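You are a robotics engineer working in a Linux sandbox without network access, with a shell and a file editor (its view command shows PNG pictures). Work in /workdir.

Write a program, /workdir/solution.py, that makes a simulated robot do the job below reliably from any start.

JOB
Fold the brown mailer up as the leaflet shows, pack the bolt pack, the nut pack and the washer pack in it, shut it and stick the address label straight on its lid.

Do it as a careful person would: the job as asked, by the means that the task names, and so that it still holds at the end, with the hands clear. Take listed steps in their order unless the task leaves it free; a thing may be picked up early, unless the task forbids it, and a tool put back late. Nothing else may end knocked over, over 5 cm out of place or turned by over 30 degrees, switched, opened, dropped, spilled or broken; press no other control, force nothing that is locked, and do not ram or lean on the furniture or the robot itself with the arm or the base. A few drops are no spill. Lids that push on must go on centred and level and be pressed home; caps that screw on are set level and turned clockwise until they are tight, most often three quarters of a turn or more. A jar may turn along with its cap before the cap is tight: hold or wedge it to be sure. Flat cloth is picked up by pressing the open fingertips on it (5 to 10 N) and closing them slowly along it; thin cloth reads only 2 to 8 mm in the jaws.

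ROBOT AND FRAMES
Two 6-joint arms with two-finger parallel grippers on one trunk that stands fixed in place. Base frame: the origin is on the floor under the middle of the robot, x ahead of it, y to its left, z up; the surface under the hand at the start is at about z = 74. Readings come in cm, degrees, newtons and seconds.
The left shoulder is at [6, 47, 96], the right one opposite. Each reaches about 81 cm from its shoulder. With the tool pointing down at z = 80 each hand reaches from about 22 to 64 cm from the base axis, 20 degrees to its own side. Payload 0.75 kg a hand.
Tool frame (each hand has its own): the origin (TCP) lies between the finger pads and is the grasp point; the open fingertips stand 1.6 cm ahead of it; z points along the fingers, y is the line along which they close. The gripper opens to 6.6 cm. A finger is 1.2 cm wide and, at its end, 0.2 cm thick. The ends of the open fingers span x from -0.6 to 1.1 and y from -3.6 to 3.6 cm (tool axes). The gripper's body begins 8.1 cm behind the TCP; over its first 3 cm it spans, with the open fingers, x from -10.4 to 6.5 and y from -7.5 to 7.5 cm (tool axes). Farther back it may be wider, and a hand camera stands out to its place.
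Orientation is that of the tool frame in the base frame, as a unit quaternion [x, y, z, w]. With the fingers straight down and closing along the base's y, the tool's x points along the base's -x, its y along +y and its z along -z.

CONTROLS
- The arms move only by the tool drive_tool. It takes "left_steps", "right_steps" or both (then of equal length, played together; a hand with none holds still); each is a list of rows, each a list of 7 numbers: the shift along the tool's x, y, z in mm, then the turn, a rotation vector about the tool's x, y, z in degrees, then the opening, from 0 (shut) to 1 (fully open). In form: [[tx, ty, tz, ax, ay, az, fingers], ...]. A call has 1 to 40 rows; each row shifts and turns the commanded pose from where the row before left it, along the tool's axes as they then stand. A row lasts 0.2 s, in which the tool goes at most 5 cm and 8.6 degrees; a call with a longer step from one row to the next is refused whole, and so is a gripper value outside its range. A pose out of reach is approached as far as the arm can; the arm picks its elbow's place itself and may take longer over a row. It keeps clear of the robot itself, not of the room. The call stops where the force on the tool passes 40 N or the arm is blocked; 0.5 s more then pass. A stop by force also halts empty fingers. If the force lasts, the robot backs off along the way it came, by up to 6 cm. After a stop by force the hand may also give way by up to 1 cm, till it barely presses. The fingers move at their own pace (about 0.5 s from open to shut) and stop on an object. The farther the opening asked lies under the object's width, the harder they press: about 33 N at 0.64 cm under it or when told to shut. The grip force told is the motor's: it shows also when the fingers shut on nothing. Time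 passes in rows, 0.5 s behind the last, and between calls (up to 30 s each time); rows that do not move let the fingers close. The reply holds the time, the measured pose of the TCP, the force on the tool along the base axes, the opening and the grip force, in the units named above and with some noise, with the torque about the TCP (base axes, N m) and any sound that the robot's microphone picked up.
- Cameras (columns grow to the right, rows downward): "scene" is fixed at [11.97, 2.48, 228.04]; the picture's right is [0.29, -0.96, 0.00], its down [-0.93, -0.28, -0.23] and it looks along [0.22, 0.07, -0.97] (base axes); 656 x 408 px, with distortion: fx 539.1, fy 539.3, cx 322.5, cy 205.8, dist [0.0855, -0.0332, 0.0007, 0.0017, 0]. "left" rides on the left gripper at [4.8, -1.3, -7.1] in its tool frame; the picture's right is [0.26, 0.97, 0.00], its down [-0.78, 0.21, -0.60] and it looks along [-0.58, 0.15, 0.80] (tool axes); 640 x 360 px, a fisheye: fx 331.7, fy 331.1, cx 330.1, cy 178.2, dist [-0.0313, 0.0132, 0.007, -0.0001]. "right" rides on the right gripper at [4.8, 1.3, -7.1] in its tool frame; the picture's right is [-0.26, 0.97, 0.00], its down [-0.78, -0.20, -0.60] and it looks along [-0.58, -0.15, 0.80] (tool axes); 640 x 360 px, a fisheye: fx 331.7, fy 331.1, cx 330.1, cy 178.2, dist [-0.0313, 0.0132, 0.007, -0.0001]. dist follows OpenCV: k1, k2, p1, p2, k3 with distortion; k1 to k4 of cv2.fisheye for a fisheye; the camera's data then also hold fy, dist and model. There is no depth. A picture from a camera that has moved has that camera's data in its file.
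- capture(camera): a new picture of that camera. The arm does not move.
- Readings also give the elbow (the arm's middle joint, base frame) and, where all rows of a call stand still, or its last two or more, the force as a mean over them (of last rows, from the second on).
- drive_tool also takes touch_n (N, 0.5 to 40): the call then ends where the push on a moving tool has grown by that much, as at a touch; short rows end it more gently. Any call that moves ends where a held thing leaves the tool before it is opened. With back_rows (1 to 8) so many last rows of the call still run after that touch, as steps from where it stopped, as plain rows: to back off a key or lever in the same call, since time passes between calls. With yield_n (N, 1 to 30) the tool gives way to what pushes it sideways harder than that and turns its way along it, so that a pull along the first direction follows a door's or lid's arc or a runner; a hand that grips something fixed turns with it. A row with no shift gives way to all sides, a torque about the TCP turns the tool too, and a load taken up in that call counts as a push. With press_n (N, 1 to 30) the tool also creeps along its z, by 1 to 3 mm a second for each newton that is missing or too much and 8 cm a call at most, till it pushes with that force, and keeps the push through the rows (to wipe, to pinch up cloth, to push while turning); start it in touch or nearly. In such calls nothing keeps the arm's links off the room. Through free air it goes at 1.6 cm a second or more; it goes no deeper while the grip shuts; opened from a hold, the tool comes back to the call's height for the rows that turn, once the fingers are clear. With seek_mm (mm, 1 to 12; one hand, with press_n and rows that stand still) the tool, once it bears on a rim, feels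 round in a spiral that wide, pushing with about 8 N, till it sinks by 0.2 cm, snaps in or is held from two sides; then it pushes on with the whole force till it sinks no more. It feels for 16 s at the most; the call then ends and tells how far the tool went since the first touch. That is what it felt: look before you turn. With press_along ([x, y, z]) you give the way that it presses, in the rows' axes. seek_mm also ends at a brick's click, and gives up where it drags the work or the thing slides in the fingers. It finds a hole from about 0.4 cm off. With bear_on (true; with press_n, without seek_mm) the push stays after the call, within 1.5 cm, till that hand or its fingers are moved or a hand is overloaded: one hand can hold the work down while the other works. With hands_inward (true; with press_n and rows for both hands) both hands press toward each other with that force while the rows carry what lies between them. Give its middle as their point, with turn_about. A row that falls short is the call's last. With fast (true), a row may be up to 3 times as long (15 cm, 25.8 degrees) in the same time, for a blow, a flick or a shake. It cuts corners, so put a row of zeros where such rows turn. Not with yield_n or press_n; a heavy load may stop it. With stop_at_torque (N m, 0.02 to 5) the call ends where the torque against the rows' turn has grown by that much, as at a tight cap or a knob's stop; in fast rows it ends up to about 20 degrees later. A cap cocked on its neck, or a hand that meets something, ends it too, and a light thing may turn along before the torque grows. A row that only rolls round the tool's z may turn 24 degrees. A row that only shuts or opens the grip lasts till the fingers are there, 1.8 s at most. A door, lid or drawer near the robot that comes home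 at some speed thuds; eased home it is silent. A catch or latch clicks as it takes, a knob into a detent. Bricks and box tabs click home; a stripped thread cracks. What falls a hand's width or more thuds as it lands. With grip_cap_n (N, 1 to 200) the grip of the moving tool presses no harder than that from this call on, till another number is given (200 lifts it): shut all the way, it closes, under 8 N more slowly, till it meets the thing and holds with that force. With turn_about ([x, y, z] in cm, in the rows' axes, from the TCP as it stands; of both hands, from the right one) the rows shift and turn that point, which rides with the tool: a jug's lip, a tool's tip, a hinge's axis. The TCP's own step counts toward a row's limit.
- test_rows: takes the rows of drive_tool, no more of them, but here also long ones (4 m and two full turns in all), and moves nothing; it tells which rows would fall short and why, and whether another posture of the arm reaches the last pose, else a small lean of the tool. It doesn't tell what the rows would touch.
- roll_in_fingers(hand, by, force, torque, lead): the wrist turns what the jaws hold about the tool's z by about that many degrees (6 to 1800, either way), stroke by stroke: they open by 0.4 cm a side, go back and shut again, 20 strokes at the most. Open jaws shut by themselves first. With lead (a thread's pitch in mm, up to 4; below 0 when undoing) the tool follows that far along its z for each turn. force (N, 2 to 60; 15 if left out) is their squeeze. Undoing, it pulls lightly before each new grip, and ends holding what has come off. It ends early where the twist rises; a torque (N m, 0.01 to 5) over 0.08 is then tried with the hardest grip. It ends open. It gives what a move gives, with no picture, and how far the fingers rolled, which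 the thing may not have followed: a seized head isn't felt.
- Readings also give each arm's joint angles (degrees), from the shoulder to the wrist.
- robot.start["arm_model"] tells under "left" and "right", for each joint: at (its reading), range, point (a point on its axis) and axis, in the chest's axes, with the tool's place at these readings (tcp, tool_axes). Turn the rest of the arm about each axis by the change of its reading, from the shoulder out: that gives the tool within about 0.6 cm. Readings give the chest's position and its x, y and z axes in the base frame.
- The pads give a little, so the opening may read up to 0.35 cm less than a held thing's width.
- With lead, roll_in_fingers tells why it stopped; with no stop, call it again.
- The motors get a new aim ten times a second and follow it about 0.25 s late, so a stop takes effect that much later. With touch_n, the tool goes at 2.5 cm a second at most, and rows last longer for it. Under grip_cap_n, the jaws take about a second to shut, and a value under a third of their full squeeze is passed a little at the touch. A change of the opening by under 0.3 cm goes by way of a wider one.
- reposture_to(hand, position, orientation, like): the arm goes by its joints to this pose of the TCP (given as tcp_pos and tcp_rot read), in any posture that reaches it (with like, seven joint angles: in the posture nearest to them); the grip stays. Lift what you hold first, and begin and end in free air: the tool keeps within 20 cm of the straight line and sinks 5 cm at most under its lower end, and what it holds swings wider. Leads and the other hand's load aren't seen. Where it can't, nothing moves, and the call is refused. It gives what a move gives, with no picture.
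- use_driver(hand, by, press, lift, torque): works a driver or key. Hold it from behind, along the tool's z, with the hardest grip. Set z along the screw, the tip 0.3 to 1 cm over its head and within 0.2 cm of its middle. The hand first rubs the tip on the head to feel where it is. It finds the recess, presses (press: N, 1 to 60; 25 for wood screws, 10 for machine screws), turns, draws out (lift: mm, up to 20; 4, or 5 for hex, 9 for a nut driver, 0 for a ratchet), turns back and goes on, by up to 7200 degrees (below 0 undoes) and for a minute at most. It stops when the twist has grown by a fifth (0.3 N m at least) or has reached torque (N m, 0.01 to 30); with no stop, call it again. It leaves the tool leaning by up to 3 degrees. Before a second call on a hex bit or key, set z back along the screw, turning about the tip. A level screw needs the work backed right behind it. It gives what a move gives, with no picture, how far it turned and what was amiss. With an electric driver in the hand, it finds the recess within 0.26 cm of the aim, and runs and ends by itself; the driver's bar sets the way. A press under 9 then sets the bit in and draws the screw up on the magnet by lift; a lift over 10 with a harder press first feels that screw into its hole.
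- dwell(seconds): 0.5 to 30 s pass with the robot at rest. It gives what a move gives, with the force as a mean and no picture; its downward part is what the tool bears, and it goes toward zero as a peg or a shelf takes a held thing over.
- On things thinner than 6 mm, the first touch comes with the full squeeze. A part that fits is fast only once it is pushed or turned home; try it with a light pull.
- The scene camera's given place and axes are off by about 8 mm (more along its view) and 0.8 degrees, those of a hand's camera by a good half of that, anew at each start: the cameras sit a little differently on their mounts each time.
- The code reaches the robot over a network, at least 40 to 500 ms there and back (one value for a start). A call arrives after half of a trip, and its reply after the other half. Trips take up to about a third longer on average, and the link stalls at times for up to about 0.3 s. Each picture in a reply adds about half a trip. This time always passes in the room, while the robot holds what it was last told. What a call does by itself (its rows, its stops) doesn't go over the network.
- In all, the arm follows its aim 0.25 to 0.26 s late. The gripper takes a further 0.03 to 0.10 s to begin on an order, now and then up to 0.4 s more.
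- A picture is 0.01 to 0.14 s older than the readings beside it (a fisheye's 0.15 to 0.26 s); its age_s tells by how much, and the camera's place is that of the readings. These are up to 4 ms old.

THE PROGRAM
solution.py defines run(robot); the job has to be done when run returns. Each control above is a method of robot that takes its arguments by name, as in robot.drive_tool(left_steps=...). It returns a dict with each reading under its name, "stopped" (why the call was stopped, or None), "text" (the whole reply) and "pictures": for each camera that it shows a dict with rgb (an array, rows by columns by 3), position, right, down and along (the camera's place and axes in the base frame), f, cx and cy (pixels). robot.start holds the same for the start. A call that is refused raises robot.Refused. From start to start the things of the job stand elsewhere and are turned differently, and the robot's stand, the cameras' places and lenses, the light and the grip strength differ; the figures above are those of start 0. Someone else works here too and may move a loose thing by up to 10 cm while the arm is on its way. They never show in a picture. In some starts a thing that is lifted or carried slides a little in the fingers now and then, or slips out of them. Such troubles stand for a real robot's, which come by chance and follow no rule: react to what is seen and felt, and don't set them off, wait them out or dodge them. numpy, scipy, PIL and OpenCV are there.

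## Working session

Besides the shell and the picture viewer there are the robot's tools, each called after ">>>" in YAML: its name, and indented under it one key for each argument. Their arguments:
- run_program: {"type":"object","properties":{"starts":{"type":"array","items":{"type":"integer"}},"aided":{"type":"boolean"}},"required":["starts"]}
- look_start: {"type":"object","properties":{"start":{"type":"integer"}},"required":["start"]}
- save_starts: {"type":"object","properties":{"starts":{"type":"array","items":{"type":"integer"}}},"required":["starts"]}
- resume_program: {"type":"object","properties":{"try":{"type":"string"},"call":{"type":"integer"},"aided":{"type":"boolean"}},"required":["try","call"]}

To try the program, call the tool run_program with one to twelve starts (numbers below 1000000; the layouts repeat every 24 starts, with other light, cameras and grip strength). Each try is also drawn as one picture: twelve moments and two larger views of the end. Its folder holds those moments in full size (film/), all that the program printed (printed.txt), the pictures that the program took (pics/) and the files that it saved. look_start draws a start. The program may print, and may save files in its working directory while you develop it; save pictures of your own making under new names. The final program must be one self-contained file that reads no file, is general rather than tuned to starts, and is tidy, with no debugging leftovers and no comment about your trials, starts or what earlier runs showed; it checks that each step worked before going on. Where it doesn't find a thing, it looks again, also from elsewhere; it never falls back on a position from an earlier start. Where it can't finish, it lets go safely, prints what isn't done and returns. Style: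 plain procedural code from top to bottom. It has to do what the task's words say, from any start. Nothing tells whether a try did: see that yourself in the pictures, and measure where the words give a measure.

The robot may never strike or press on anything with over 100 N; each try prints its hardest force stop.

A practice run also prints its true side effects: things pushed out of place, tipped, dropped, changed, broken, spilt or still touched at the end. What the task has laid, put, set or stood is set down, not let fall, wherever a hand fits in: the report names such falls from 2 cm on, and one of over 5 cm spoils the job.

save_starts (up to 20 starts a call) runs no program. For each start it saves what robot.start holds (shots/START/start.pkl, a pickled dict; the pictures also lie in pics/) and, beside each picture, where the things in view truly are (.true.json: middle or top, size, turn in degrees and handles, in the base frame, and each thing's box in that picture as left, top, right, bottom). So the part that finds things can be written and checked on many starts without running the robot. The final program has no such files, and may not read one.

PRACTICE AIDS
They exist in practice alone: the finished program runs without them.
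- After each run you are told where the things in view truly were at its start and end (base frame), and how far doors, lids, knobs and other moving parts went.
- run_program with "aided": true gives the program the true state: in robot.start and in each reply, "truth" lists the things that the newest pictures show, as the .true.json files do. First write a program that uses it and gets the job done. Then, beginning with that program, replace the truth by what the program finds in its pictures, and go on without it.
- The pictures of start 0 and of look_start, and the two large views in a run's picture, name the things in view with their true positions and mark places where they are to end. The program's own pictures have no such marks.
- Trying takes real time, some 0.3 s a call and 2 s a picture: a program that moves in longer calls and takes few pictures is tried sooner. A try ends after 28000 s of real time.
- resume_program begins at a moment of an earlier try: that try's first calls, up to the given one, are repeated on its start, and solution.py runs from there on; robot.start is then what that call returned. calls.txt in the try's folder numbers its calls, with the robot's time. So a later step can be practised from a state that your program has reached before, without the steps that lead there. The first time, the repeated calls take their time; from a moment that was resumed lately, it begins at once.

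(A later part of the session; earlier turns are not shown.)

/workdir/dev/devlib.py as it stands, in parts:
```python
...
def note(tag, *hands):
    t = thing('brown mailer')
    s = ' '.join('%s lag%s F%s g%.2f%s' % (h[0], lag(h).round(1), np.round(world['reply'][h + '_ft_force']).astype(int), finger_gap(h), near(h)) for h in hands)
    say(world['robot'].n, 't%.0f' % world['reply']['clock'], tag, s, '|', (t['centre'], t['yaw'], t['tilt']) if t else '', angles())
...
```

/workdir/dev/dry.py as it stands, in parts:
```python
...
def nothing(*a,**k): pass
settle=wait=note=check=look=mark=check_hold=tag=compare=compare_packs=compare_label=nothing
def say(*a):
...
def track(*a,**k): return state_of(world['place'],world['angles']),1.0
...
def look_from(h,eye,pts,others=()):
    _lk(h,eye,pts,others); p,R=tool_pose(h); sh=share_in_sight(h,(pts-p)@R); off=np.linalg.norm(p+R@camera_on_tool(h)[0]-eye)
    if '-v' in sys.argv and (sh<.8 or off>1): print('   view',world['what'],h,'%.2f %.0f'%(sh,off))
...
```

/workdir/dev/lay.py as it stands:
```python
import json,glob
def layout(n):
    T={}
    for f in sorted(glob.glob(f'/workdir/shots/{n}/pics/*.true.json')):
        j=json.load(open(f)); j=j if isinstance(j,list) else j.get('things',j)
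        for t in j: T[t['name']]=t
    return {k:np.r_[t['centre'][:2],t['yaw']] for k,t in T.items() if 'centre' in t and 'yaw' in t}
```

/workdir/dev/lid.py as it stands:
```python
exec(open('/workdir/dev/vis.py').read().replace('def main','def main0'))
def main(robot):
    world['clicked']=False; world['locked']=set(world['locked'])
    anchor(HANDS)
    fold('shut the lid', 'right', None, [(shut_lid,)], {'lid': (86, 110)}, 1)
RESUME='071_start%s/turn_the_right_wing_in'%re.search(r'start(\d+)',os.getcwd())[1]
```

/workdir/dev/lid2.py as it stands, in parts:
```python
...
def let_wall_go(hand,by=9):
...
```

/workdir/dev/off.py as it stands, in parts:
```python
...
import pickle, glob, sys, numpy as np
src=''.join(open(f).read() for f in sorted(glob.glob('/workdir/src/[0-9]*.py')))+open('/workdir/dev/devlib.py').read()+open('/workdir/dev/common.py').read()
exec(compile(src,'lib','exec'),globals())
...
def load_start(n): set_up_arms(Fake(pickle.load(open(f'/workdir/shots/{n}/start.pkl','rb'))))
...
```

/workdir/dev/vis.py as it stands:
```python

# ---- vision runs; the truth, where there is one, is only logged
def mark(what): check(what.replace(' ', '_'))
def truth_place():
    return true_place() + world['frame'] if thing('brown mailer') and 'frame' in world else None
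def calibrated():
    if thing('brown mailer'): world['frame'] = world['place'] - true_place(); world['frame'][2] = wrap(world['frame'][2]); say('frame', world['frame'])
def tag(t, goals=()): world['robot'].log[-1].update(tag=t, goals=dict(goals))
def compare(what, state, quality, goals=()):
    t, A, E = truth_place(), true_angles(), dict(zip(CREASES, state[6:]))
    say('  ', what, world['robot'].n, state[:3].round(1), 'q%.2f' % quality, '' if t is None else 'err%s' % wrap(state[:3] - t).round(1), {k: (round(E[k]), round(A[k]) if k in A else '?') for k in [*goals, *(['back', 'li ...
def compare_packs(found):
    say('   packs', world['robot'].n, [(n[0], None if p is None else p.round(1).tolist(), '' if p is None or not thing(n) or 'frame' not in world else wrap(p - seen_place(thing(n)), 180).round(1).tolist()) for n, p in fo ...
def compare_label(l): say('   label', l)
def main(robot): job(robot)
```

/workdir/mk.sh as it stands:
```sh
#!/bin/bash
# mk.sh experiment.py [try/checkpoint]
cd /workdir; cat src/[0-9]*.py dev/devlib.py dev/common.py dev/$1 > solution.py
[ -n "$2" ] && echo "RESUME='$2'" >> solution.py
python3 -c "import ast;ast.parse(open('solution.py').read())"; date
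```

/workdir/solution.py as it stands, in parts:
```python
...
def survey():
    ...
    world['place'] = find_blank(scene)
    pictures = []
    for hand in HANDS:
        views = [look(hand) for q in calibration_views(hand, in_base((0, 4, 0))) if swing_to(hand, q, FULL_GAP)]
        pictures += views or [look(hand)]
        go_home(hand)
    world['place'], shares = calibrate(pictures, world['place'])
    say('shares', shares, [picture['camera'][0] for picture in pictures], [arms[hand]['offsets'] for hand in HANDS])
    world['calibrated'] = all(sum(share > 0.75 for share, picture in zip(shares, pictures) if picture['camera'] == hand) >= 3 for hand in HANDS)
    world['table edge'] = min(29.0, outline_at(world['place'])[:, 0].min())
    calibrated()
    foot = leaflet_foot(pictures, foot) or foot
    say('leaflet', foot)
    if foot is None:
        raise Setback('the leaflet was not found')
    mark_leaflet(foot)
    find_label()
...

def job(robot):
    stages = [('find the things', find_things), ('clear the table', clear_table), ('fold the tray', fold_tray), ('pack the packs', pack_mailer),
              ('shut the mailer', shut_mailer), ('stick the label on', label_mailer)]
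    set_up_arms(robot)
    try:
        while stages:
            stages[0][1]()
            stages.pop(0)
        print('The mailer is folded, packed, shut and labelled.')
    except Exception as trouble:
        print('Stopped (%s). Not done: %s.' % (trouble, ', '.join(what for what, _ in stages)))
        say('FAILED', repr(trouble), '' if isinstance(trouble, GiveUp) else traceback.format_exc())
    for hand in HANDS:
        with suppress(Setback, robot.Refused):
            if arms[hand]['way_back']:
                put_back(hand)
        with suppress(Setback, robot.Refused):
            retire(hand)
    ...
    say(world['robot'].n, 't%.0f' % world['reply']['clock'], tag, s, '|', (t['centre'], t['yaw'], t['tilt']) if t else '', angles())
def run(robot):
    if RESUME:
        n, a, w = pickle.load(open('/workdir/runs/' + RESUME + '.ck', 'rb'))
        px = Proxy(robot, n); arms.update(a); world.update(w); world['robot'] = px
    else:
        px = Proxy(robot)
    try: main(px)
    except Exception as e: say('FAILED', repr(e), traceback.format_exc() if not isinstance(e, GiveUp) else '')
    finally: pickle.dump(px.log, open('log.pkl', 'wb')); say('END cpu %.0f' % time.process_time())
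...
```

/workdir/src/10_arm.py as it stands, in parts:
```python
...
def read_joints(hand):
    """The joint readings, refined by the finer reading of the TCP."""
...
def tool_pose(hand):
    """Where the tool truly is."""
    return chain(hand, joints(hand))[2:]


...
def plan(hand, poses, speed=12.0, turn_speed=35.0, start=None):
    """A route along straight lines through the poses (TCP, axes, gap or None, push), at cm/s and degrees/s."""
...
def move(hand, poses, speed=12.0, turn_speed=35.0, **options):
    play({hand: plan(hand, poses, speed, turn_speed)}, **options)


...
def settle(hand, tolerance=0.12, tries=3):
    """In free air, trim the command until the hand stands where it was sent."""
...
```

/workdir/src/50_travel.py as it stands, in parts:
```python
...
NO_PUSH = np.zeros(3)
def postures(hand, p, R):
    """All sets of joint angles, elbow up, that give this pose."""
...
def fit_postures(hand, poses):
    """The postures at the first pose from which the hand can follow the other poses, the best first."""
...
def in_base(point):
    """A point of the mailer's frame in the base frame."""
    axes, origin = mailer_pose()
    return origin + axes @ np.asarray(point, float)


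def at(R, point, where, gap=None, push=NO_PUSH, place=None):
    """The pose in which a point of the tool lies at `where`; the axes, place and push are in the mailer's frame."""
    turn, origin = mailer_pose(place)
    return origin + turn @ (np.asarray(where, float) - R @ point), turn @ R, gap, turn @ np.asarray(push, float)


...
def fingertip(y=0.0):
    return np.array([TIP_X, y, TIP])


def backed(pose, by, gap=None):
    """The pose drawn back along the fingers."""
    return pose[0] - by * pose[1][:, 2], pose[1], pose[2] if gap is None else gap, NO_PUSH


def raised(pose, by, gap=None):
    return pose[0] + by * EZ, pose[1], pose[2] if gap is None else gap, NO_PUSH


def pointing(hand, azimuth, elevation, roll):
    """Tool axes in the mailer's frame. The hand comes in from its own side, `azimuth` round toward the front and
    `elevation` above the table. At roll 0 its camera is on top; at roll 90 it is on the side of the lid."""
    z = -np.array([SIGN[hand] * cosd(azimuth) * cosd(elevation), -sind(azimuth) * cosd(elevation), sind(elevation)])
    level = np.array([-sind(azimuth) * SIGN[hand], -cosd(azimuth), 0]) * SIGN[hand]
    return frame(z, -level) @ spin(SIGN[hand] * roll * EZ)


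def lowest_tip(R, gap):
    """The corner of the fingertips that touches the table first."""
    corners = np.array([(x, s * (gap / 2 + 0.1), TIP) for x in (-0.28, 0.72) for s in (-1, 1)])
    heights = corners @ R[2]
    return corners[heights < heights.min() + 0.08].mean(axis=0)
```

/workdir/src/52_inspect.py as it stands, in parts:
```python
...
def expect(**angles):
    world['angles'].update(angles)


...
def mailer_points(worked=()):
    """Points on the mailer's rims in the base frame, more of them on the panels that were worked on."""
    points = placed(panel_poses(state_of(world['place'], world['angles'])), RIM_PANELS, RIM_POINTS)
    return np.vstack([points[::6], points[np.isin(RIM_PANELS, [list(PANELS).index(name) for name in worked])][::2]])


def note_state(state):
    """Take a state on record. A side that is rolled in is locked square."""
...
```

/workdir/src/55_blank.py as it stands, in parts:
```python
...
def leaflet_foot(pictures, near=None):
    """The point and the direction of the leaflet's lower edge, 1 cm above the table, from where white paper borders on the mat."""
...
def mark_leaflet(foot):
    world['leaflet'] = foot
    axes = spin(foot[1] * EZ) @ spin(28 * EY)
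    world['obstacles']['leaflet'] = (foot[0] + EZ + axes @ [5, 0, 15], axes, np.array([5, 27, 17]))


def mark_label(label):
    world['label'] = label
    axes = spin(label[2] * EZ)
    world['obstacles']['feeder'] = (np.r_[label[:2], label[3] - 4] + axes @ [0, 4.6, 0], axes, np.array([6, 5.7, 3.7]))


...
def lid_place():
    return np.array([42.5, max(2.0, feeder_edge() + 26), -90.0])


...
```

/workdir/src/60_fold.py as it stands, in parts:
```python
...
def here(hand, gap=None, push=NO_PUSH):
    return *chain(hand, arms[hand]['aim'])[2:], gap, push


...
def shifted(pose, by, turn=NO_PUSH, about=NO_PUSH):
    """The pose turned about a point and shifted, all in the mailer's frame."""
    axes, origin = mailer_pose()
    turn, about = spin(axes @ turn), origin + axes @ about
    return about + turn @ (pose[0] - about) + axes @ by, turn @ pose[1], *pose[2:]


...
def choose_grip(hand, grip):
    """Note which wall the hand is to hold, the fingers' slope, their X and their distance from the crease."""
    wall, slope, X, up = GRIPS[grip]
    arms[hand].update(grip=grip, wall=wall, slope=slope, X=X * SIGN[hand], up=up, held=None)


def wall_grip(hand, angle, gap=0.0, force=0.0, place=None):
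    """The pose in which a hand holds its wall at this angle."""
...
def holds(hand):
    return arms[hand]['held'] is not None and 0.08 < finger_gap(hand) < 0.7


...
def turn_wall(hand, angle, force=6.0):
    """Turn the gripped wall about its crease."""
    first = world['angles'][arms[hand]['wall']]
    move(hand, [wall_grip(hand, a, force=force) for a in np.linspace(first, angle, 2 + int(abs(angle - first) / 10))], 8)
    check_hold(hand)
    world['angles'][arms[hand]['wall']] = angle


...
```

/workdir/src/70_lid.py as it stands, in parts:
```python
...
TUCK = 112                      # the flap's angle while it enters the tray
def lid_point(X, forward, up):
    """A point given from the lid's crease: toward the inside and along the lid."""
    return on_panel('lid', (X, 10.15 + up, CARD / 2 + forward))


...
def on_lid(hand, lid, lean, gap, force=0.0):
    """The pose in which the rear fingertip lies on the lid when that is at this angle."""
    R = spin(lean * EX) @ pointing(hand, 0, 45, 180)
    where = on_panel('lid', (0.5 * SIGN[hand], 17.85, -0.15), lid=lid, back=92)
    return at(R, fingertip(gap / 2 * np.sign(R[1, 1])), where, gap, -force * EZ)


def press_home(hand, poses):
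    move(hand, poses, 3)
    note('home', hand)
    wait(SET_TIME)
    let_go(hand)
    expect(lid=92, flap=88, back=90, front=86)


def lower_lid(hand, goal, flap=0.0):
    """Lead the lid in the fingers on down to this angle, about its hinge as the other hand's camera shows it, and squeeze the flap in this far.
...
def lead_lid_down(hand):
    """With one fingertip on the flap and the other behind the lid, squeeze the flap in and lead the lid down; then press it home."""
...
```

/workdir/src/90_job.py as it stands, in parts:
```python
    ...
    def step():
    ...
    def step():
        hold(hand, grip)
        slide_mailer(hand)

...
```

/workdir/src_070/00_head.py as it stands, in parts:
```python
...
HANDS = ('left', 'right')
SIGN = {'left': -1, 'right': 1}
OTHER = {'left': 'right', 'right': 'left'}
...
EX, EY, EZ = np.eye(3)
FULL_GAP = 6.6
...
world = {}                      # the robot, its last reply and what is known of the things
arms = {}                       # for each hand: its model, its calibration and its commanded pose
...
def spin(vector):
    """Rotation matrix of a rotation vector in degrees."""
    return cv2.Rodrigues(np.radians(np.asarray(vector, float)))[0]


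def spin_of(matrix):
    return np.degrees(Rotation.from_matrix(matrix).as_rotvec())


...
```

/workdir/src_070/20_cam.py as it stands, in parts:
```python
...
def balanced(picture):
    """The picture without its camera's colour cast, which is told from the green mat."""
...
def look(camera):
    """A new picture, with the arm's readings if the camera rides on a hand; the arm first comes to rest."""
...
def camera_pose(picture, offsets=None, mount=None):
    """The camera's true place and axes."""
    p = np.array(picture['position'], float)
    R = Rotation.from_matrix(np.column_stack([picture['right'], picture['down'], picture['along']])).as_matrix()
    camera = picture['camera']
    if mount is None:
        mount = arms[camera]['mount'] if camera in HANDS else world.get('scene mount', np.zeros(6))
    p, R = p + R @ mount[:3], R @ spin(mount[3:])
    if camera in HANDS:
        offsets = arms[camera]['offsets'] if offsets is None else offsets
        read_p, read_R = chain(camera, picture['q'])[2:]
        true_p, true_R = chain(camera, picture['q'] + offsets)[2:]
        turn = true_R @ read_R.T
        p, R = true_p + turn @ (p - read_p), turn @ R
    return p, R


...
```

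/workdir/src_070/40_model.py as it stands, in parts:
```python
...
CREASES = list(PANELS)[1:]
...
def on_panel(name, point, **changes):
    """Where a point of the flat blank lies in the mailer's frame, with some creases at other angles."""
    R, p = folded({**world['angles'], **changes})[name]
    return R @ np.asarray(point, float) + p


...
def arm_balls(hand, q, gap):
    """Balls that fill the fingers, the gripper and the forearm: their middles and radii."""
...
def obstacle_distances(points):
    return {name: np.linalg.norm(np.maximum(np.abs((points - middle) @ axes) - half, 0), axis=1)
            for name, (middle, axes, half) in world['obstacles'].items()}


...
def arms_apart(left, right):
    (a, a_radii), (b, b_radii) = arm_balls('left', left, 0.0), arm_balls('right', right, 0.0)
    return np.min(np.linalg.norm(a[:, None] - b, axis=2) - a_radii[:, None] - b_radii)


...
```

```bash
cd /workdir; sed -i "s/world.get('scene mount', np.zeros(6))/np.zeros(6)/" src/20_cam.py
cat > dev/final.py <<'E'
# build the final single file from src
import ast, glob, re, sys
DEBUG = {'note', 'say', 'mark', 'tag', 'compare', 'compare_packs', 'compare_label', 'calibrated'}
text = '\n\n\n'.join(open(f).read().strip('\n') for f in sorted(glob.glob('/workdir/src/[0-9]*.py'))) + '\n'
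drop = set()
for node in ast.walk(ast.parse(text)):
    if isinstance(node, ast.Expr) and isinstance(node.value, ast.Call) and getattr(node.value.func, 'id', '') in DEBUG:
        drop |= set(range(node.lineno, node.end_lineno + 1))
text = '\n'.join(l for k, l in enumerate(text.split('\n'), 1) if k not in drop).replace('def job(robot)', 'def run(robot)')
text = re.sub(r'\n{4,}', '\n\n\n', text)
tree = ast.parse(text)
names = [n.id for n in ast.walk(tree) if isinstance(n, ast.Name) and isinstance(n.ctx, ast.Load)]
import builtins
stored = {n.id for n in ast.walk(tree) if isinstance(n, ast.Name) and isinstance(n.ctx, ast.Store)} | {n.name for n in ast.walk(tree) if isinstance(n, (ast.FunctionDef, ast.ClassDef, ast.ExceptHandler))} \
    | {a.arg for n in ast.walk(tree) if isinstance(n, ast.arguments) for a in n.args + [x for x in (n.vararg, n.kwarg) if x]} \
    | {(a.asname or a.name) for n in ast.walk(tree) if isinstance(n, (ast.Import, ast.ImportFrom)) for a in n.names}
print('undefined', {n for n in names if n not in stored and not hasattr(builtins, n)})
print('unused', {n for n in stored if n and n not in names} - {'run', '_'})
for f in ast.walk(tree):
    if isinstance(f, ast.FunctionDef):
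        load = {n.id for n in ast.walk(f) if isinstance(n, ast.Name) and isinstance(n.ctx, ast.Load)}
        st = {n.id for n in ast.walk(f) if isinstance(n, ast.Name) and isinstance(n.ctx, ast.Store)} | {a.arg for a in f.args.args}
        if st - load - {'_'}: print('unused in', f.name, st - load - {'_'})
defs = [n.name for n in tree.body if isinstance(n, ast.FunctionDef)]
print('twice', {d for d in defs if defs.count(d) > 1}, 'lines', text.count('\n'), 'longest', max(map(len, text.split('\n'))), 'over 140:', sum(len(l) > 140 for l in text.split('\n')))
open(sys.argv[1] if len(sys.argv) > 1 else '/workdir/solution.py', 'w').write(text)
E
python3 dev/final.py /tmp/final.py; (python3 dev/dry.py 0 3 5 9 12 > /tmp/d1.txt 2>&1 &  python3 dev/dry.py 14 17 20 23 > /tmp/d2.txt 2>&1; wait); sleep 20; cat /tmp/d1.txt /tmp/d2.txt | cut -c1-160; nproc
```

```text
undefined set()
unused {'where_is', 'pixel'}
unused in find_fingertips {'pixel'}
unused in roll_side {'holder'}
twice set() lines 2464 longest 155 over 140: 18
START 0 leaflet 72 feeder -30 [ 46.  -15.7 -14. ] views [5, 5]
   first place [ 41.5   0.3 -90. ]
   stroke 10 10 [ 29.97 -11.87  76.14] [ 62.29 -19.63  76.14]
   NOT DONE lift the front wall
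   pitch 25
   time 654 cpu 20
START 3 leaflet 58 feeder -29 [ 29.3   0.1 -87. ] views [5, 5]
   first place [ 33.   -2.1 -60. ]
   stroke 5 5 [28.6 16.9 76. ] [ 30.31 -16.3   76.  ]
   NOT DONE lift the front wall
   turn the right back ear in r swing_to LEAFLET 0.3
   turn the right back ear in r fold_ear LEAFLET 0.3
   turn the right back ear in r fold_ear LEAFLET 0.9
   pitch 66
   time 648 cpu 18
START 5 leaflet 69 feeder -27 [44.5 -6.4 84. ] views [5, 5]
   first place [ 41.38   0.3  -90.  ]
   stroke 11 20 [29.67  4.45 76.14] [ 51.14 -17.43  76.14]
   NOT DONE slide the blank to its place
   stroke 11 11 [37.78 13.29 76.14] [ 54.32 -12.45  76.14]
   NOT DONE lift the front wall
   pitch 25
   time 688 cpu 22
START 9 leaflet 62 feeder -22 [ 35.3  -9.4 -79. ] views [5, 5]
   first place [ 35.25  -1.67 -65.  ]
   stroke 5 5 [32.25  6.71 76.  ] [ 38.65 -25.57  76.  ]
   NOT DONE lift the front wall
shut the lid: the right hand finds no way to [48.9 -2.2 97. ]
   SETBACK shut the lid the right hand finds no way to [48.9 -2.2 97. ]
   NOT DONE shut the lid
shut the lid: the right hand finds no way to [48.9 -2.2 97. ]
   SETBACK shut the lid the right hand finds no way to [48.9 -2.2 97. ]
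   NOT DONE shut the lid
shut the lid: the right hand finds no way to [48.9 -2.2 97. ]
   SETBACK shut the lid the right hand finds no way to [48.9 -2.2 97. ]
   NOT DONE shut the lid
shut the lid: the right hand finds no way to [48.9 -2.2 97. ]
   SETBACK shut the lid the right hand finds no way to [48.9 -2.2 97. ]
   NOT DONE shut the lid
   FAILED shut the lid GiveUp('could not shut the lid') 
   time 593 cpu 19
START 12 leaflet 63 feeder -27 [37.8 -6.3 61. ] views [5, 5]
   first place [ 36.9  -1.3 -70. ]
   stroke 11 16 [28.47  9.51 76.14] [ 39.53 -19.26  76.01]
   NOT DONE slide the blank to its place
   stroke 7 7 [24.33  3.78 75.97] [ 53.92 -10.76  76.14]
   NOT DONE lift the front wall
   roll the right wall in r roll_side FEEDER 0.8
   pitch 25
   time 682 cpu 20
START 14 leaflet 64 feeder -26 [  35.4    0.9 -169. ] views [5, 5]
   first place [ 38.37  -0.5  -80.  ]
   stroke 11 11 [44.32 10.19 76.  ] [ 29.35 -16.44  76.14]
   NOT DONE lift the front wall
   pitch 25
   time 642 cpu 17
START 17 leaflet 61 feeder -26 [ 29.2  -4.2 -71. ] views [5, 5]
   lay the nut pack aside l pick_pack LEAFLET 0.9
   first place [ 35.68  -1.7  -65.  ]
   stroke 5 5 [24.   11.74 75.99] [ 34.76 -19.74  76.  ]
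   NOT DONE lift the front wall
   pitch 66
   time 651 cpu 18
START 20 leaflet 73 feeder -23 [ 40.9  -0.7 -88. ] views [5, 5]
   first place [ 41.5   0.3 -90. ]
   stroke 3 3 [40.48 15.74 76.  ] [ 41.65 -17.15  76.  ]
   NOT DONE lift the front wall
   no pack way
   NOT DONE pack the washer pack
shut the lid: the right hand finds no way to [48.9 -3.1 97. ]
   SETBACK shut the lid the right hand finds no way to [48.9 -3.1 97. ]
   NOT DONE shut the lid
shut the lid: the right hand finds no way to [48.9 -3.1 97. ]
   SETBACK shut the lid the right hand finds no way to [48.9 -3.1 97. ]
   NOT DONE shut the lid
shut the lid: the right hand finds no way to [48.9 -3.1 97. ]
   SETBACK shut the lid the right hand finds no way to [48.9 -3.1 97. ]
   NOT DONE shut the lid
shut the lid: the right hand finds no way to [48.9 -3.1 97. ]
   SETBACK shut the lid the right hand finds no way to [48.9 -3.1 97. ]
   NOT DONE shut the lid
   FAILED shut the lid GiveUp('could not shut the lid') 
   time 602 cpu 21
START 23 leaflet 66 feeder -28 [52.3 -4.5 98. ] views [5, 5]
   first place [ 40.2  -0.1 -85. ]
   stroke 6 20 [50.16 11.8  76.  ] [ 54.38 -21.06  76.13]
   slide the blank to its place r together FEEDER 0.7
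   slide the blank to its place r together FEEDER 0.7
   NOT DONE slide the blank to its place
   stroke 11 16 [51.24  9.03 76.  ] [ 34.05 -14.79  76.14]
   NOT DONE slide the blank to its place
   stroke 7 7 [51.56 15.61 76.  ] [ 30.85 -10.08  76.  ]
   NOT DONE lift the front wall
   pitch 25
   time 707 cpu 25
2
```

```bash
cd /workdir; cat > /tmp/l1.py <<'E'
exec(open('/workdir/dev/off.py').read()); exec(open('/workdir/dev/lay.py').read())
def nothing(*a,**k): pass
reposture=nothing
for n in (9,20,0):
    load_start(n); L=layout(n)
    for h in HANDS: arms[h]['aim']=read_joints(h)
    mark_leaflet(leaflet_foot([balanced(dict(world['robot'].start['pictures']['scene'],camera='scene'))])); mark_label(np.r_[L['address label'],81.5])
    A=dict.fromkeys(CREASES,90.0); A.update(lid=0,flap=63,back=86); world['angles']=A
    for dx in (-1.5,0,1.5):
      world['place']=lid_place()+[dx,0,0]
      def line_up(hand,poses):
        for q in postures(hand,*poses[0][:2]):
            out=[]; st=(q,poses[0][2]/FULL_GAP,NO_PUSH)
            for p in poses:
                try: r=plan(hand,[p],15,40,start=st); st=r[-1]
                except Setback: out.append('X'); break
                c,rad=arm_balls(hand,st[0],st[1]*FULL_GAP); d={k:np.min(v-rad) for k,v in obstacle_distances(c).items()}
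                out.append('%.1f/%.1f/%.1f'%(d['trunk'],d['feeder'],d['leaflet']))
            print(n,world['place'],q.round(),' '.join(out))
        raise Moved
      try: lead_lid_down('right')
      except Moved: pass
E
python3 /tmp/l1.py
```

```text
9 [ 41.     3.61 -90.  ] [ 36.  37.  64.  43.  59. -69.] 30.2/19.3/19.7 27.2/18.7/17.2 23.4/17.8/19.4 21.1/17.4/20.2 20.2/17.0/20.2 19.4/16.8/20.1 13.6/17.3/22.1 X
9 [ 41.     3.61 -90.  ] [  36.   37.   64. -137.  -60.  111.] 30.2/19.3/19.7 27.2/18.7/17.2 23.4/17.8/19.4 21.1/17.4/20.2 20.2/17.0/20.2 19.4/16.8/20.1 13.6/17.3/22.1 X
9 [ 42.5    3.61 -90.  ] [ 35.  39.  59.  43.  62. -68.] 29.3/19.3/18.4 26.2/18.7/15.9 24.7/17.5/18.1 22.4/16.9/18.9 21.5/16.5/18.9 20.8/16.2/18.8 15.0/16.5/20.8 X
9 [ 42.5    3.61 -90.  ] [  35.   39.   59. -137.  -62.  112.] 29.3/19.3/18.4 26.2/18.7/15.9 24.7/17.5/18.1 22.4/16.9/18.9 21.5/16.5/18.9 20.8/16.2/18.8 15.0/16.5/20.8 X
9 [ 44.     3.61 -90.  ] [ 34.  43.  53.  42.  64. -66.] 28.3/19.5/17.1 25.0/18.8/14.6 26.0/17.3/16.8 23.7/16.6/17.6 22.8/16.2/17.6 22.1/15.8/17.5 16.4/15.8/19.5 X
9 [ 44.     3.61 -90.  ] [  34.   43.   53. -138.  -64.  114.] 28.3/19.5/17.1 25.0/18.8/14.6 26.0/17.3/16.8 23.7/16.6/17.6 22.8/16.2/17.6 22.1/15.8/17.5 16.4/15.8/19.5 X
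20 [ 41.     2.65 -90.  ] [ 35.  35.  66.  44.  59. -70.] 30.4/19.6/27.3 27.8/19.0/25.9 23.4/18.6/28.2 21.1/18.5/29.0 20.2/18.2/29.0 19.4/18.0/28.9 13.6/18.9/32.9 X
20 [ 41.     2.65 -90.  ] [  35.   35.   66. -136.  -59.  110.] 30.4/19.6/27.3 27.8/19.0/25.9 23.4/18.6/28.2 21.1/18.5/29.0 20.2/18.2/29.0 19.4/18.0/28.9 13.6/18.9/32.9 X
20 [ 42.5    2.65 -90.  ] [ 34.  38.  61.  43.  62. -69.] 29.8/19.4/26.0 26.9/18.8/24.6 24.7/18.1/26.9 22.4/17.8/27.7 21.5/17.5/27.7 20.8/17.3/27.6 15.0/18.0/31.6 X
20 [ 42.5    2.65 -90.  ] [  34.   38.   61. -137.  -62.  111.] 29.8/19.4/26.0 26.9/18.8/24.6 24.7/18.1/26.9 22.4/17.8/27.7 21.5/17.5/27.7 20.8/17.3/27.6 15.0/18.0/31.6 X
20 [ 44.     2.65 -90.  ] [ 33.  41.  55.  43.  64. -68.] 28.8/19.3/24.7 25.8/18.7/23.3 26.0/17.7/25.6 23.7/17.3/26.4 22.8/17.0/26.4 22.1/16.7/26.3 16.4/17.1/30.3 X
20 [ 44.     2.65 -90.  ] [  33.   41.   55. -137.  -64.  112.] 28.8/19.3/24.7 25.8/18.7/23.3 26.0/17.7/25.6 23.7/17.3/26.4 22.8/17.0/26.4 22.1/16.7/26.3 16.4/17.1/30.3 13.0/17.6/31.1 14.4/17.6/30.1 14.0/17.9/30.0 13.8/17.4/29.6 13.7/17.0/29.3 13.6/16.9/29.2
0 [ 41.   2. -90.] [ 35.  34.  68.  44.  59. -71.] 30.4/25.9/27.6 27.8/26.5/26.0 23.4/27.2/28.2 21.1/27.4/29.0 20.2/26.9/29.0 19.4/26.5/29.0 13.6/27.8/33.0 X
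0 [ 41.   2. -90.] [  35.   34.   68. -136.  -59.  109.] 30.4/25.9/27.6 27.8/26.5/26.0 23.4/27.2/28.2 21.1/27.4/29.0 20.2/26.9/29.0 19.4/26.5/29.0 13.6/27.8/33.0 10.0/28.6/33.6 11.5/27.0/32.8 11.1/26.7/32.7 10.9/26.2/32.3 10.7/25.9/32.1 10.7/25.8/32.0
0 [ 42.5   2.  -90. ] [ 34.  37.  63.  44.  62. -70.] 30.1/25.3/26.2 27.3/25.9/24.6 24.7/26.5/26.9 22.4/26.7/27.7 21.5/26.3/27.7 20.8/25.9/27.6 15.0/27.1/31.6 X
0 [ 42.5   2.  -90. ] [  34.   37.   63. -136.  -62.  110.] 30.1/25.3/26.2 27.3/25.9/24.6 24.7/26.5/26.9 22.4/26.7/27.7 21.5/26.3/27.7 20.8/25.9/27.6 15.0/27.1/31.6 11.5/27.6/32.1 12.9/26.2/31.5 12.5/26.0/31.4 12.3/25.5/31.0 12.2/25.2/30.7 12.2/25.1/30.6
0 [ 44.   2. -90.] [ 33.  40.  57.  43.  64. -69.] 29.1/24.8/24.9 26.2/25.3/23.3 26.0/25.8/25.6 23.7/26.0/26.4 22.8/25.8/26.4 22.1/25.3/26.3 16.4/26.5/30.2 X
0 [ 44.   2. -90.] [  33.   40.   57. -137.  -64.  111.] 29.1/24.8/24.9 26.2/25.3/23.3 26.0/25.8/25.6 23.7/26.0/26.4 22.8/25.8/26.4 22.1/25.3/26.3 16.4/26.5/30.2 13.0/26.8/30.7 14.4/25.6/30.2 14.0/25.3/30.1 13.8/24.8/29.6 13.7/24.5/29.3 13.6/24.4/29.3
```

```bash
cd /workdir; cat > /tmp/l2.py <<'E'
exec(open('/workdir/dev/off.py').read()); exec(open('/workdir/dev/lay.py').read())
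def nothing(*a,**k): pass
reposture=nothing
load_start(9); L=layout(9)
for h in HANDS: arms[h]['aim']=read_joints(h)
print(arms['right']['limits'])
A=dict.fromkeys(CREASES,90.0); A.update(lid=0,flap=63,back=86); world['angles']=A
arms['right']['limits']=arms['right']['limits']+[-30,30]
for pl in ([42.5,2,-90],[42.5,4,-90],[41,4,-92],[41,4,-86],[44,6,-90]):
      world['place']=np.array(pl,float)
      def line_up(hand,poses):
        for q in postures(hand,*poses[0][:2]):
            out=[]; st=(q,poses[0][2]/FULL_GAP,NO_PUSH)
            for p in poses:
                try: r=plan(hand,[p],15,40,start=st); st=r[-1]
                except Setback: out.append('X'); break
                out.append(st[0].round().astype(int).tolist())
            print(world['place'],out[5:10])
        raise Moved
      try: lead_lid_down('right')
      except Moved: pass
E
python3 /tmp/l2.py; sed -n '/^def lower_lid/,$p' src/70_lid.py
```

```text
[[-175.  175.]
 [-104.   70.]
 [   2.  178.]
 [-175.  175.]
 [-105.  126.]
 [-175.  175.]]
[ 42.5   2.  -90. ] [[42, 39, 80, 53, 43, -81], [49, 34, 97, 76, 18, -117], 'X']
[ 42.5   2.  -90. ] [[42, 39, 80, -127, -43, 99], [49, 34, 97, -104, -18, 63], [55, 36, 106, -9, -19, -41], [50, 36, 98, -97, -19, 58], [49, 36, 98, -103, -24, 68]]
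[ 42.5   4.  -90. ] [[44, 41, 75, 51, 43, -77], [50, 36, 92, 70, 18, -109], 'X']
[ 42.5   4.  -90. ] [[44, 41, 75, -129, -43, 103], [50, 36, 92, -110, -18, 71], 'X']
[ 41.   4. -92.] [[45, 39, 80, 53, 39, -77], [53, 34, 95, 74, 14, -111], 'X']
[ 41.   4. -92.] [[45, 39, 80, -127, -39, 103], [52, 34, 95, -106, -14, 69], 'X']
[ 41.   4. -86.] [[44, 41, 76, 52, 46, -81], [50, 35, 94, 73, 20, -115], 'X']
[ 41.   4. -86.] [[44, 41, 76, -128, -46, 99], [50, 35, 94, -107, -20, 65], [56, 37, 104, -17, -18, -35], [51, 37, 96, -101, -21, 61], [51, 38, 95, -106, -26, 70]]
[ 44.   6. -90.] [[44, 46, 66, 48, 46, -72], [50, 40, 85, 60, 19, -98], 'X']
[ 44.   6. -90.] [[44, 46, 66, -132, -46, 108], [50, 40, 85, -120, -19, 82], 'X']
def lower_lid(hand, goal, flap=0.0):
    """Lead the lid in the fingers on down to this angle, about its hinge as the other hand's camera shows it, and squeeze the flap in this far.

    A flap that is squeezed in too little misses the tray; one that is squeezed in too much no longer holds the lid shut."""
    state, quality = track([look(OTHER[hand])], ['lid', 'flap'], search=False)
    tag('lid', {'lid': 0, 'flap': 0})
    compare('lid', state, quality, ['flap'])
    if quality > 0.6:
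        note_state(state)
    squeeze = min(0.05 * (flap - world['angles']['flap']), 0.9)
    start = here(hand, arms[hand]['opening'] * FULL_GAP - squeeze if squeeze > 0.3 else None, -2 * EZ)
    move(hand, [shifted(start, NO_PUSH, turn * EX, lid_point(0, 0, 0)) for turn in np.linspace(0, goal - world['angles']['lid'], 4)], 4)
    note('lowered', hand)
    expect(lid=goal, flap=max(flap, world['angles']['flap']))


def lead_lid_down(hand):
    """With one fingertip on the flap and the other behind the lid, squeeze the flap in and lead the lid down; then press it home."""
    holder, lid = OTHER[hand], world['angles']['lid']

    def pose(lid, flap, gap=3.0, force=0.0):
        """The front fingertip is on the flap."""
        R = spin(max(-3, lid - 32) * EX) @ pointing(hand, 0, 45, 180)
        where = on_panel('flap', (0.5 * SIGN[hand], 22.6, -0.05), lid=lid, flap=flap, back=np.interp(lid, [0, 15], [86, 92]))
        return at(R, fingertip(-gap / 2 * np.sign(R[1, 1])), where, gap, -force * EZ)

    def home():
        return [on_lid(hand, *step) for step in ((74, 14, 3.8, 3), (77, 8, 5.8, 4), (84, 7, 5.8, 6), (90, 7, 5.8, 9), (91, 7, 5.8, 11))]

    first = raised(pose(lid, world['angles']['flap'], 3.8), 1.0)
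    held = [pose(max(angle, lid + 2), flap, gap, 1) for angle, flap, gap in ((12, 72, 3.8), (21, 86, 3.8), (25, 100, 3.4), (29, TUCK, 3.0))]
    later = [pose(angle, TUCK) for angle in (50, 70)]
    line_up(hand, [backed(first, 6), first] + held + later + home())
    if holds(holder):
        turn_wall(holder, 86, 4)
    move(hand, [first], 8)
    settle(hand, 0.2)
    move(hand, held, 4)
    note('lid', hand, holder)
    move(hand, [(*tool_pose(hand), None, NO_PUSH)], 6)
    note('eased', hand, holder)
    let_wall_go(holder)
    note('free', hand)
    expect(lid=max(29, lid + 2), flap=TUCK, back=91)
    look_from(holder, in_base((21 * SIGN[holder], -12, 14)), mailer_points(['flap']), [q for step in later for q in postures(hand, *step[:2])])
    lower_lid(hand, max(48, world['angles']['lid']))
    lower_lid(hand, 71, 120)
    note('entered', hand)
    press_home(hand, home())


def shut_lid(hand):
    """Shut the lid; if its flap is in the tray already, it only needs pressing."""
    lid = world['angles']['lid']
    if lid < 20:
        hold(OTHER[hand], 'high')
    if lid < 58:
        return lead_lid_down(hand)
    poses = [on_lid(hand, angle, 7, 5.8, np.interp(angle, [70, 91], [2, 12])) for angle in np.linspace(min(lid, 88), 91, 5)]
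    line_up(hand, [raised(poses[0], 5)] + poses)
    move(hand, [raised(poses[0], 1.2)], 6)
    settle(hand, 0.2)
    press_home(hand, poses)
```

```bash
cd /workdir; cat > /tmp/l3.py <<'E'
exec(open('/workdir/dev/off.py').read()); exec(open('/workdir/dev/lay.py').read())
def nothing(*a,**k): pass
reposture=nothing
load_start(9); L=layout(9)
for h in HANDS: arms[h]['aim']=read_joints(h)
A=dict.fromkeys(CREASES,90.0); A.update(lid=0,flap=63,back=86); world['angles']=A
hand='right'
def pose(lid,lean,e,az=0):
    R = spin(lean * EX) @ pointing(hand, az, e, 180)
    where = on_panel('flap', (0.5, 22.6, -0.05), lid=lid, flap=112, back=92)
    return at(R, fingertip(-1.5 * np.sign(R[1, 1])), where, 3.0)
for pl in ([42.5,2,-90],[41,4,-93]):
    world['place']=np.array(pl,float)
    for e in (30,37,45,55,65,75,90):
        out=[]
        for lid,lean in ((20,-3),(48,18),(48,27),(60,39),(71,30),(71,39),(71,50)):
            P=pose(lid,lean,e); qs=postures(hand,*P[:2]); qs=[q for q in qs if q[4]>0] or qs
            if not qs: out.append('X'); continue
            q=qs[0]; c,rad=arm_balls(hand,q,3.0)
            out.append('%d,%d,%d t%.0f'%(q[3],q[4],q[5],np.min(obstacle_distances(c)['trunk']-rad)))
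        print(pl,e,' | '.join(out))
E
python3 /tmp/l3.py; python3 - <<'E'
import pickle
for r in ('076_start107',):
    L=pickle.load(open('/workdir/runs/%s/log.pkl'%r,'rb'))
    for e in L[8:24]:
        if 'right_joint angles' in e['r']: print(e['n'],e['name'],e['r']['right_joint angles'])
E
```

```text
[42.5, 2, -90] 30 81,44,-108 t21 | 111,33,-155 t15 | -55,-32,5 t14 | 145,36,156 t13 | 136,36,171 t13 | 147,38,154 t12 | 158,44,136 t10
[42.5, 2, -90] 37 67,43,-94 t22 | 100,25,-142 t15 | 120,22,-168 t14 | 154,27,151 t12 | 139,26,171 t13 | 156,29,148 t12 | 170,37,128 t9
[42.5, 2, -90] 45 51,45,-79 t22 | 74,18,-115 t15 | 103,11,-149 t14 | 171,17,137 t12 | 142,14,170 t12 | -6,-19,-43 t11 | -170,30,114 t9
[42.5, 2, -90] 55 34,52,-62 t23 | 27,19,-67 t15 | 11,9,-54 t14 | -124,9,76 t11 | -64,1,20 t12 | -133,11,86 t11 | -138,25,87 t8
[42.5, 2, -90] 65 21,63,-50 t23 | 1,30,-40 t15 | -17,23,-24 t14 | -68,19,23 t11 | -37,16,-4 t11 | -76,18,31 t10 | -103,28,56 t8
[42.5, 2, -90] 75 12,78,-42 t23 | -9,45,-30 t15 | -23,38,-17 t14 | -53,33,9 t11 | -34,32,-6 t11 | -56,32,13 t10 | -79,37,35 t8
[42.5, 2, -90] 90 X | -16,69,-24 t16 | -27,62,-15 t14 | -44,56,1 t11 | -32,56,-8 t11 | -45,54,3 t10 | -61,56,17 t8
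[41, 4, -93] 30 85,39,-108 t19 | 121,29,-159 t13 | -44,-28,0 t13 | 157,34,150 t11 | 147,33,165 t11 | 159,36,148 t10 | 169,42,131 t8
[41, 4, -93] 37 69,38,-92 t20 | 108,20,-145 t13 | -45,-18,3 t12 | 169,25,142 t10 | 153,22,162 t11 | 170,27,140 t10 | 3,-35,-58 t7
[41, 4, -93] 45 50,40,-74 t21 | 71,13,-107 t13 | 115,6,-156 t12 | -165,15,119 t10 | 166,10,151 t10 | -166,18,121 t10 | -155,29,105 t7
[41, 4, -93] 55 32,48,-56 t21 | 15,18,-50 t14 | -15,10,-22 t12 | -101,14,58 t9 | -68,6,29 t10 | -110,14,67 t9 | -122,27,76 t7
[41, 4, -93] 65 19,61,-44 t22 | -4,32,-29 t14 | -24,26,-13 t12 | -64,24,23 t9 | -40,21,3 t10 | -69,24,29 t9 | -92,32,49 t7
[41, 4, -93] 75 11,78,-36 t22 | -11,48,-22 t14 | -26,42,-11 t12 | -50,39,11 t9 | -35,37,-1 t10 | -53,38,14 t8 | -72,42,31 t7
[41, 4, -93] 90 X | -17,74,-20 t14 | -27,68,-12 t12 | -42,62,2 t9 | -32,63,-6 t10 | -43,61,3 t8 | -57,62,15 t8
473 drive_tool [39.4, 39.0, 0.0, 78.3, -121.9, -46.4, 94.9]
474 drive_tool [39.5, 39.1, 0.0, 78.4, -122.0, -46.3, 94.9]
475 reposture_to [39.3, 39.1, 0.0, 78.3, -122.2, -46.2, 95.0]
476 reposture_to [39.2, 39.0, 0.0, 78.0, -122.1, -46.2, 95.1]
477 drive_tool [39.2, 38.8, 0.0, 77.9, -121.7, -46.0, 94.9]
478 drive_tool [39.2, 38.8, 0.0, 77.9, -121.7, -46.0, 94.9]
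479 reposture_to [39.2, 38.8, 0.0, 77.9, -121.7, -46.0, 94.9]
480 dwell [39.2, 38.7, 0.0, 77.9, -121.7, -46.0, 94.9]
482 dwell [39.2, 38.7, 0.0, 77.9, -121.6, -46.3, 94.8]
484 drive_tool [48.6, 32.9, 0.0, 100.4, -75.9, -15.0, 31.5]
485 dwell [48.6, 32.9, 0.0, 100.4, -75.6, -15.0, 31.3]
487 drive_tool [54.8, 37.9, 0.0, 108.4, 8.3, -28.3, -62.6]
488 drive_tool [47.0, 38.0, 0.0, 98.1, -93.6, -25.0, 60.0]
```

```bash
cd /workdir; sed -i 's/@ pointing(hand, 0, 45, 180)/@ pointing(hand, 0, LID_SLOPE, 180)/' src/70_lid.py; sed -i 's/^TUCK = 112 .*/&\nLID_SLOPE = 66                  # of the fingers that shut the lid; flatter ones would pass through the wrist'"'"'s stretched posture/' src/70_lid.py; grep -n LID_SLOPE src/70_lid.py
cat > /tmp/l4.py <<'E'
exec(open('/workdir/dev/off.py').read()); exec(open('/workdir/dev/lay.py').read())
def nothing(*a,**k): pass
reposture=nothing
load_start(9); L=layout(9)
for h in HANDS: arms[h]['aim']=read_joints(h)
mark_leaflet(leaflet_foot([balanced(dict(world['robot'].start['pictures']['scene'],camera='scene'))]))
A=dict.fromkeys(CREASES,90.0); A.update(lid=0,flap=63,back=86); world['angles']=A
for LID_SLOPE in (45,60,66,72):
  for pl in ([42.5,2,-90],[41,4,-93],[44.5,5.5,-87]):
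      world['place']=np.array(pl,float)
      choose_grip('left','high'); ql=fit_postures('left',[wall_grip('left',86)])[0]
      def line_up(hand,poses):
        qs=fit_postures(hand,poses)
        if not qs: print(LID_SLOPE,pl,'none'); raise Moved
        q=qs[0]
        out=[]; st=(q,poses[0][2]/FULL_GAP,NO_PUSH)
        for k,p in enumerate(poses):
            st=plan(hand,[p],15,40,start=st)[-1]
            out.append('%d,%d%s'%(st[0][3],st[0][4],' a%.1f'%arms_apart(ql,st[0]) if k<6 else ''))
        print(LID_SLOPE,pl,'elbow %d'%q[2],' | '.join(out))
        raise Moved
      try: lead_lid_down('right')
      except Moved: pass
E
python3 /tmp/l4.py
```

```text
6:LID_SLOPE = 66                  # of the fingers that shut the lid; flatter ones would pass through the wrist's stretched posture
81:    R = spin(lean * EX) @ pointing(hand, 0, LID_SLOPE, 180)
116:        R = spin(max(-3, lid - 32) * EX) @ pointing(hand, 0, LID_SLOPE, 180)
45 [42.5, 2, -90] elbow 62 -136,-61 a15.5 | -136,-57 a12.2 | -132,-49 a9.5 | -129,-45 a8.6 | -127,-44 a8.3 | -126,-43 a7.8 | -103,-18 | -9,-18 | -96,-19 | -103,-23 | -101,-24 | -99,-23 | -98,-23
45 [41, 4, -93] none
45 [44.5, 5.5, -87] none
60 [42.5, 2, -90] none
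60 [41, 4, -93] elbow 39 23,76 a14.8 | 23,71 a11.9 | 24,60 a9.0 | 25,55 a7.9 | 25,53 a7.6 | 26,51 a7.5 | 2,24 | -81,17 | 9,23 | 18,27 | 20,27 | 21,26 | 21,26
60 [44.5, 5.5, -87] none
66 [42.5, 2, -90] none
66 [41, 4, -93] none
66 [44.5, 5.5, -87] none
72 [42.5, 2, -90] none
72 [41, 4, -93] none
72 [44.5, 5.5, -87] none
```

```bash
cd /workdir; python3 - <<'E'
import re
s=open('src/70_lid.py').read()
s=re.sub(r"LID_SLOPE = 66.*\n","",s)
s=s.replace("R = spin(lean * EX) @ pointing(hand, 0, LID_SLOPE, 180)","R = spin(lean * EX) @ pointing(hand, 0, 70, 180)")
a=s.index('def lower_lid'); b=s.index('def shut_lid')
s=s[:a]+'''def lower_lid(hand, goal, flap=0.0, steeper=0.0):
    """Lead the lid in the fingers on down to this angle, about its hinge as the other hand's camera shows it.

    Meanwhile the flap may be squeezed in farther, and the fingers stood steeper so that the wrist stays bent."""
    state, quality = track([look(OTHER[hand])], ['lid', 'flap'], search=False)
    tag('lid', {'lid': 0, 'flap': 0})
    compare('lid', state, quality, ['flap'])
    if quality > 0.6:
        note_state(state)
    angles = world['angles']
    squeeze = min(0.05 * (flap - angles['flap']), 0.9)
    p, R, gap, push = here(hand, arms[hand]['opening'] * FULL_GAP - squeeze if squeeze > 0.3 else None, -2 * EZ)
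    tilt, poses = spin_of(pointing(hand, 0, 0, 180).T @ pointing(hand, 0, steeper, 180)), []
    for k in np.linspace(0, 1, 5):
        tilted = R @ spin(k * tilt)
        poses.append(shifted((p + (R - tilted) @ lowest_tip(R, 0.0), tilted, gap, push), NO_PUSH, k * (goal - angles['lid']) * EX, lid_point(0, 0, 0)))
    move(hand, poses, 4, 25)
    note('lowered', hand)
    expect(lid=goal, flap=max(flap, angles['flap']))


def lead_lid_down(hand):
    """With one fingertip on the flap and the other behind the lid, squeeze the flap in and lead the lid down; then press it home.

    A flap that is squeezed in too little misses the tray; one that is squeezed in too much no longer holds the lid shut."""
    holder, lid = OTHER[hand], world['angles']['lid']

    def pose(lid, flap, gap=3.0, force=0.0, slope=45):
        """The front fingertip is on the flap."""
        R = spin(max(-3, lid - 32) * EX) @ pointing(hand, 0, slope, 180)
        where = on_panel('flap', (0.5 * SIGN[hand], 22.6, -0.05), lid=lid, flap=flap, back=np.interp(lid, [0, 15], [86, 92]))
        return at(R, fingertip(-gap / 2 * np.sign(R[1, 1])), where, gap, -force * EZ)

    def home():
        return [on_lid(hand, *step) for step in ((74, 14, 3.8, 3), (77, 8, 5.8, 4), (84, 7, 5.8, 6), (90, 7, 5.8, 9), (91, 7, 5.8, 11))]

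    first = raised(pose(lid, world['angles']['flap'], 3.8), 1.0)
    held = [pose(max(angle, lid + 2), flap, gap, 1) for angle, flap, gap in ((12, 72, 3.8), (21, 86, 3.8), (25, 100, 3.4), (29, TUCK, 3.0))]
    later = [pose(angle, TUCK, slope=70) for angle in (50, 70)]
    line_up(hand, [backed(first, 6), first] + held + later + home())
    if holds(holder):
        turn_wall(holder, 86, 4)
    move(hand, [first], 8)
    settle(hand, 0.2)
    move(hand, held, 4)
    note('lid', hand, holder)
    move(hand, [(*tool_pose(hand), None, NO_PUSH)], 6)
    note('eased', hand, holder)
    let_wall_go(holder)
    note('free', hand)
    expect(lid=max(29, lid + 2), flap=TUCK, back=91)
    look_from(holder, in_base((21 * SIGN[holder], -12, 14)), mailer_points(['flap']), [q for step in later for q in postures(hand, *step[:2])])
    lower_lid(hand, max(48, world['angles']['lid']), steeper=25)
    lower_lid(hand, 71, flap=120)
    note('entered', hand)
    press_home(hand, home())


'''+s[b:]
open('src/70_lid.py','w').write(s)
E
sed -i 's/^for LID_SLOPE in .*/for LID_SLOPE in (0,):/' /tmp/l4.py; python3 /tmp/l4.py; ./mk.sh lid.py
```

```text
0 [42.5, 2, -90] elbow 62 43,61 a15.5 | 43,57 a12.2 | 47,49 a9.5 | 50,45 a8.6 | 52,44 a8.3 | 53,43 a7.8 | -4,37 | -60,24 | 0,35 | 7,40 | 8,40 | 9,39 | 9,39
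0 [41, 4, -93] elbow 67 43,55 a15.5 | 42,52 a12.2 | 47,44 a9.5 | 49,40 a8.6 | 51,39 a8.3 | 53,38 a7.8 | -8,39 | -56,30 | -4,38 | 3,41 | 5,41 | 5,40 | 5,40
0 [44.5, 5.5, -87] none
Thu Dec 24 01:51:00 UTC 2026
```

```bash
cd /workdir; cat > /tmp/l5.py <<'E'
exec(open('/workdir/dev/off.py').read()); exec(open('/workdir/dev/lay.py').read())
def nothing(*a,**k): pass
reposture=nothing
load_start(9); L=layout(9)
for h in HANDS: arms[h]['aim']=read_joints(h)
mark_leaflet(leaflet_foot([balanced(dict(world['robot'].start['pictures']['scene'],camera='scene'))]))
A=dict.fromkeys(CREASES,90.0); A.update(lid=0,flap=63,back=86); world['angles']=A
for pl in ([44.5,5.5,-87],[45,4,-90],[42.5,6.5,-90],[40,2,-90],[42.5,4,-75],[42.5,4,-105],[42.5,-.5,-90]):
      world['place']=np.array(pl,float)
      def line_up(hand,poses):
        print(pl,len(fit_postures(hand,poses)),end=' ')
        for q in postures(hand,*poses[0][:2])[:1]:
            out=[]; st=(q,poses[0][2]/FULL_GAP,NO_PUSH)
            for p in poses:
                try: r=plan(hand,[p],15,40,start=st); st=r[-1]
                except Setback: out.append('X'); break
                c,rad=arm_balls(hand,st[0],st[1]*FULL_GAP); d={k:np.min(v-rad) for k,v in obstacle_distances(c).items()}
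                out.append('e%d b%d t%.0f'%(st[0][2],st[0][4],d['trunk']))
            print(' | '.join(out),end='')
        print()
        raise Moved
      try: lead_lid_down('right')
      except Moved: pass
E
python3 /tmp/l5.py
```

```text
[44.5, 5.5, -87] 0 e36 b71 t25 | X
[45, 4, -90] 1 e46 b66 t27 | e37 b64 t24 | e57 b53 t26 | e64 b49 t25 | e66 b48 t24 | e68 b46 t23 | e67 b42 t17 | e83 b26 t13 | e69 b41 t15 | e67 b45 t15 | e67 b45 t15 | e67 b44 t15 | e67 b44 t15
[42.5, 6.5, -90] 1 e50 b63 t28 | e40 b60 t24 | e58 b51 t25 | e64 b46 t22 | e66 b45 t21 | e68 b44 t21 | e64 b44 t15 | e79 b30 t10 | e67 b42 t13 | e64 b46 t13 | e64 b46 t13 | e65 b45 t12 | e65 b45 t12
[40, 2, -90] 1 e70 b57 t30 | e65 b53 t27 | e77 b46 t23 | e82 b42 t20 | e84 b41 t19 | e85 b40 t19 | e83 b35 t13 | e95 b26 t8 | e85 b34 t11 | e83 b38 t11 | e83 b37 t10 | e83 b36 t10 | e83 b36 t10
[42.5, 4, -75] 0 
[42.5, 4, -105] 1 e76 b44 t29 | e69 b41 t27 | e77 b34 t23 | e81 b30 t21 | e82 b29 t20 | e83 b28 t19 | e68 b45 t14 | e75 b42 t10 | e69 b43 t12 | e68 b44 t12 | e68 b44 t12 | e69 b43 t12 | e69 b42 t12
[42.5, -0.5, -90] 1 e67 b61 t31 | e63 b56 t29 | e76 b49 t25 | e82 b45 t22 | e83 b44 t21 | e84 b43 t21 | e85 b34 t15 | e98 b22 t10 | e87 b32 t13 | e85 b37 t13 | e85 b37 t13 | e85 b36 t12 | e85 b36 t12
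```

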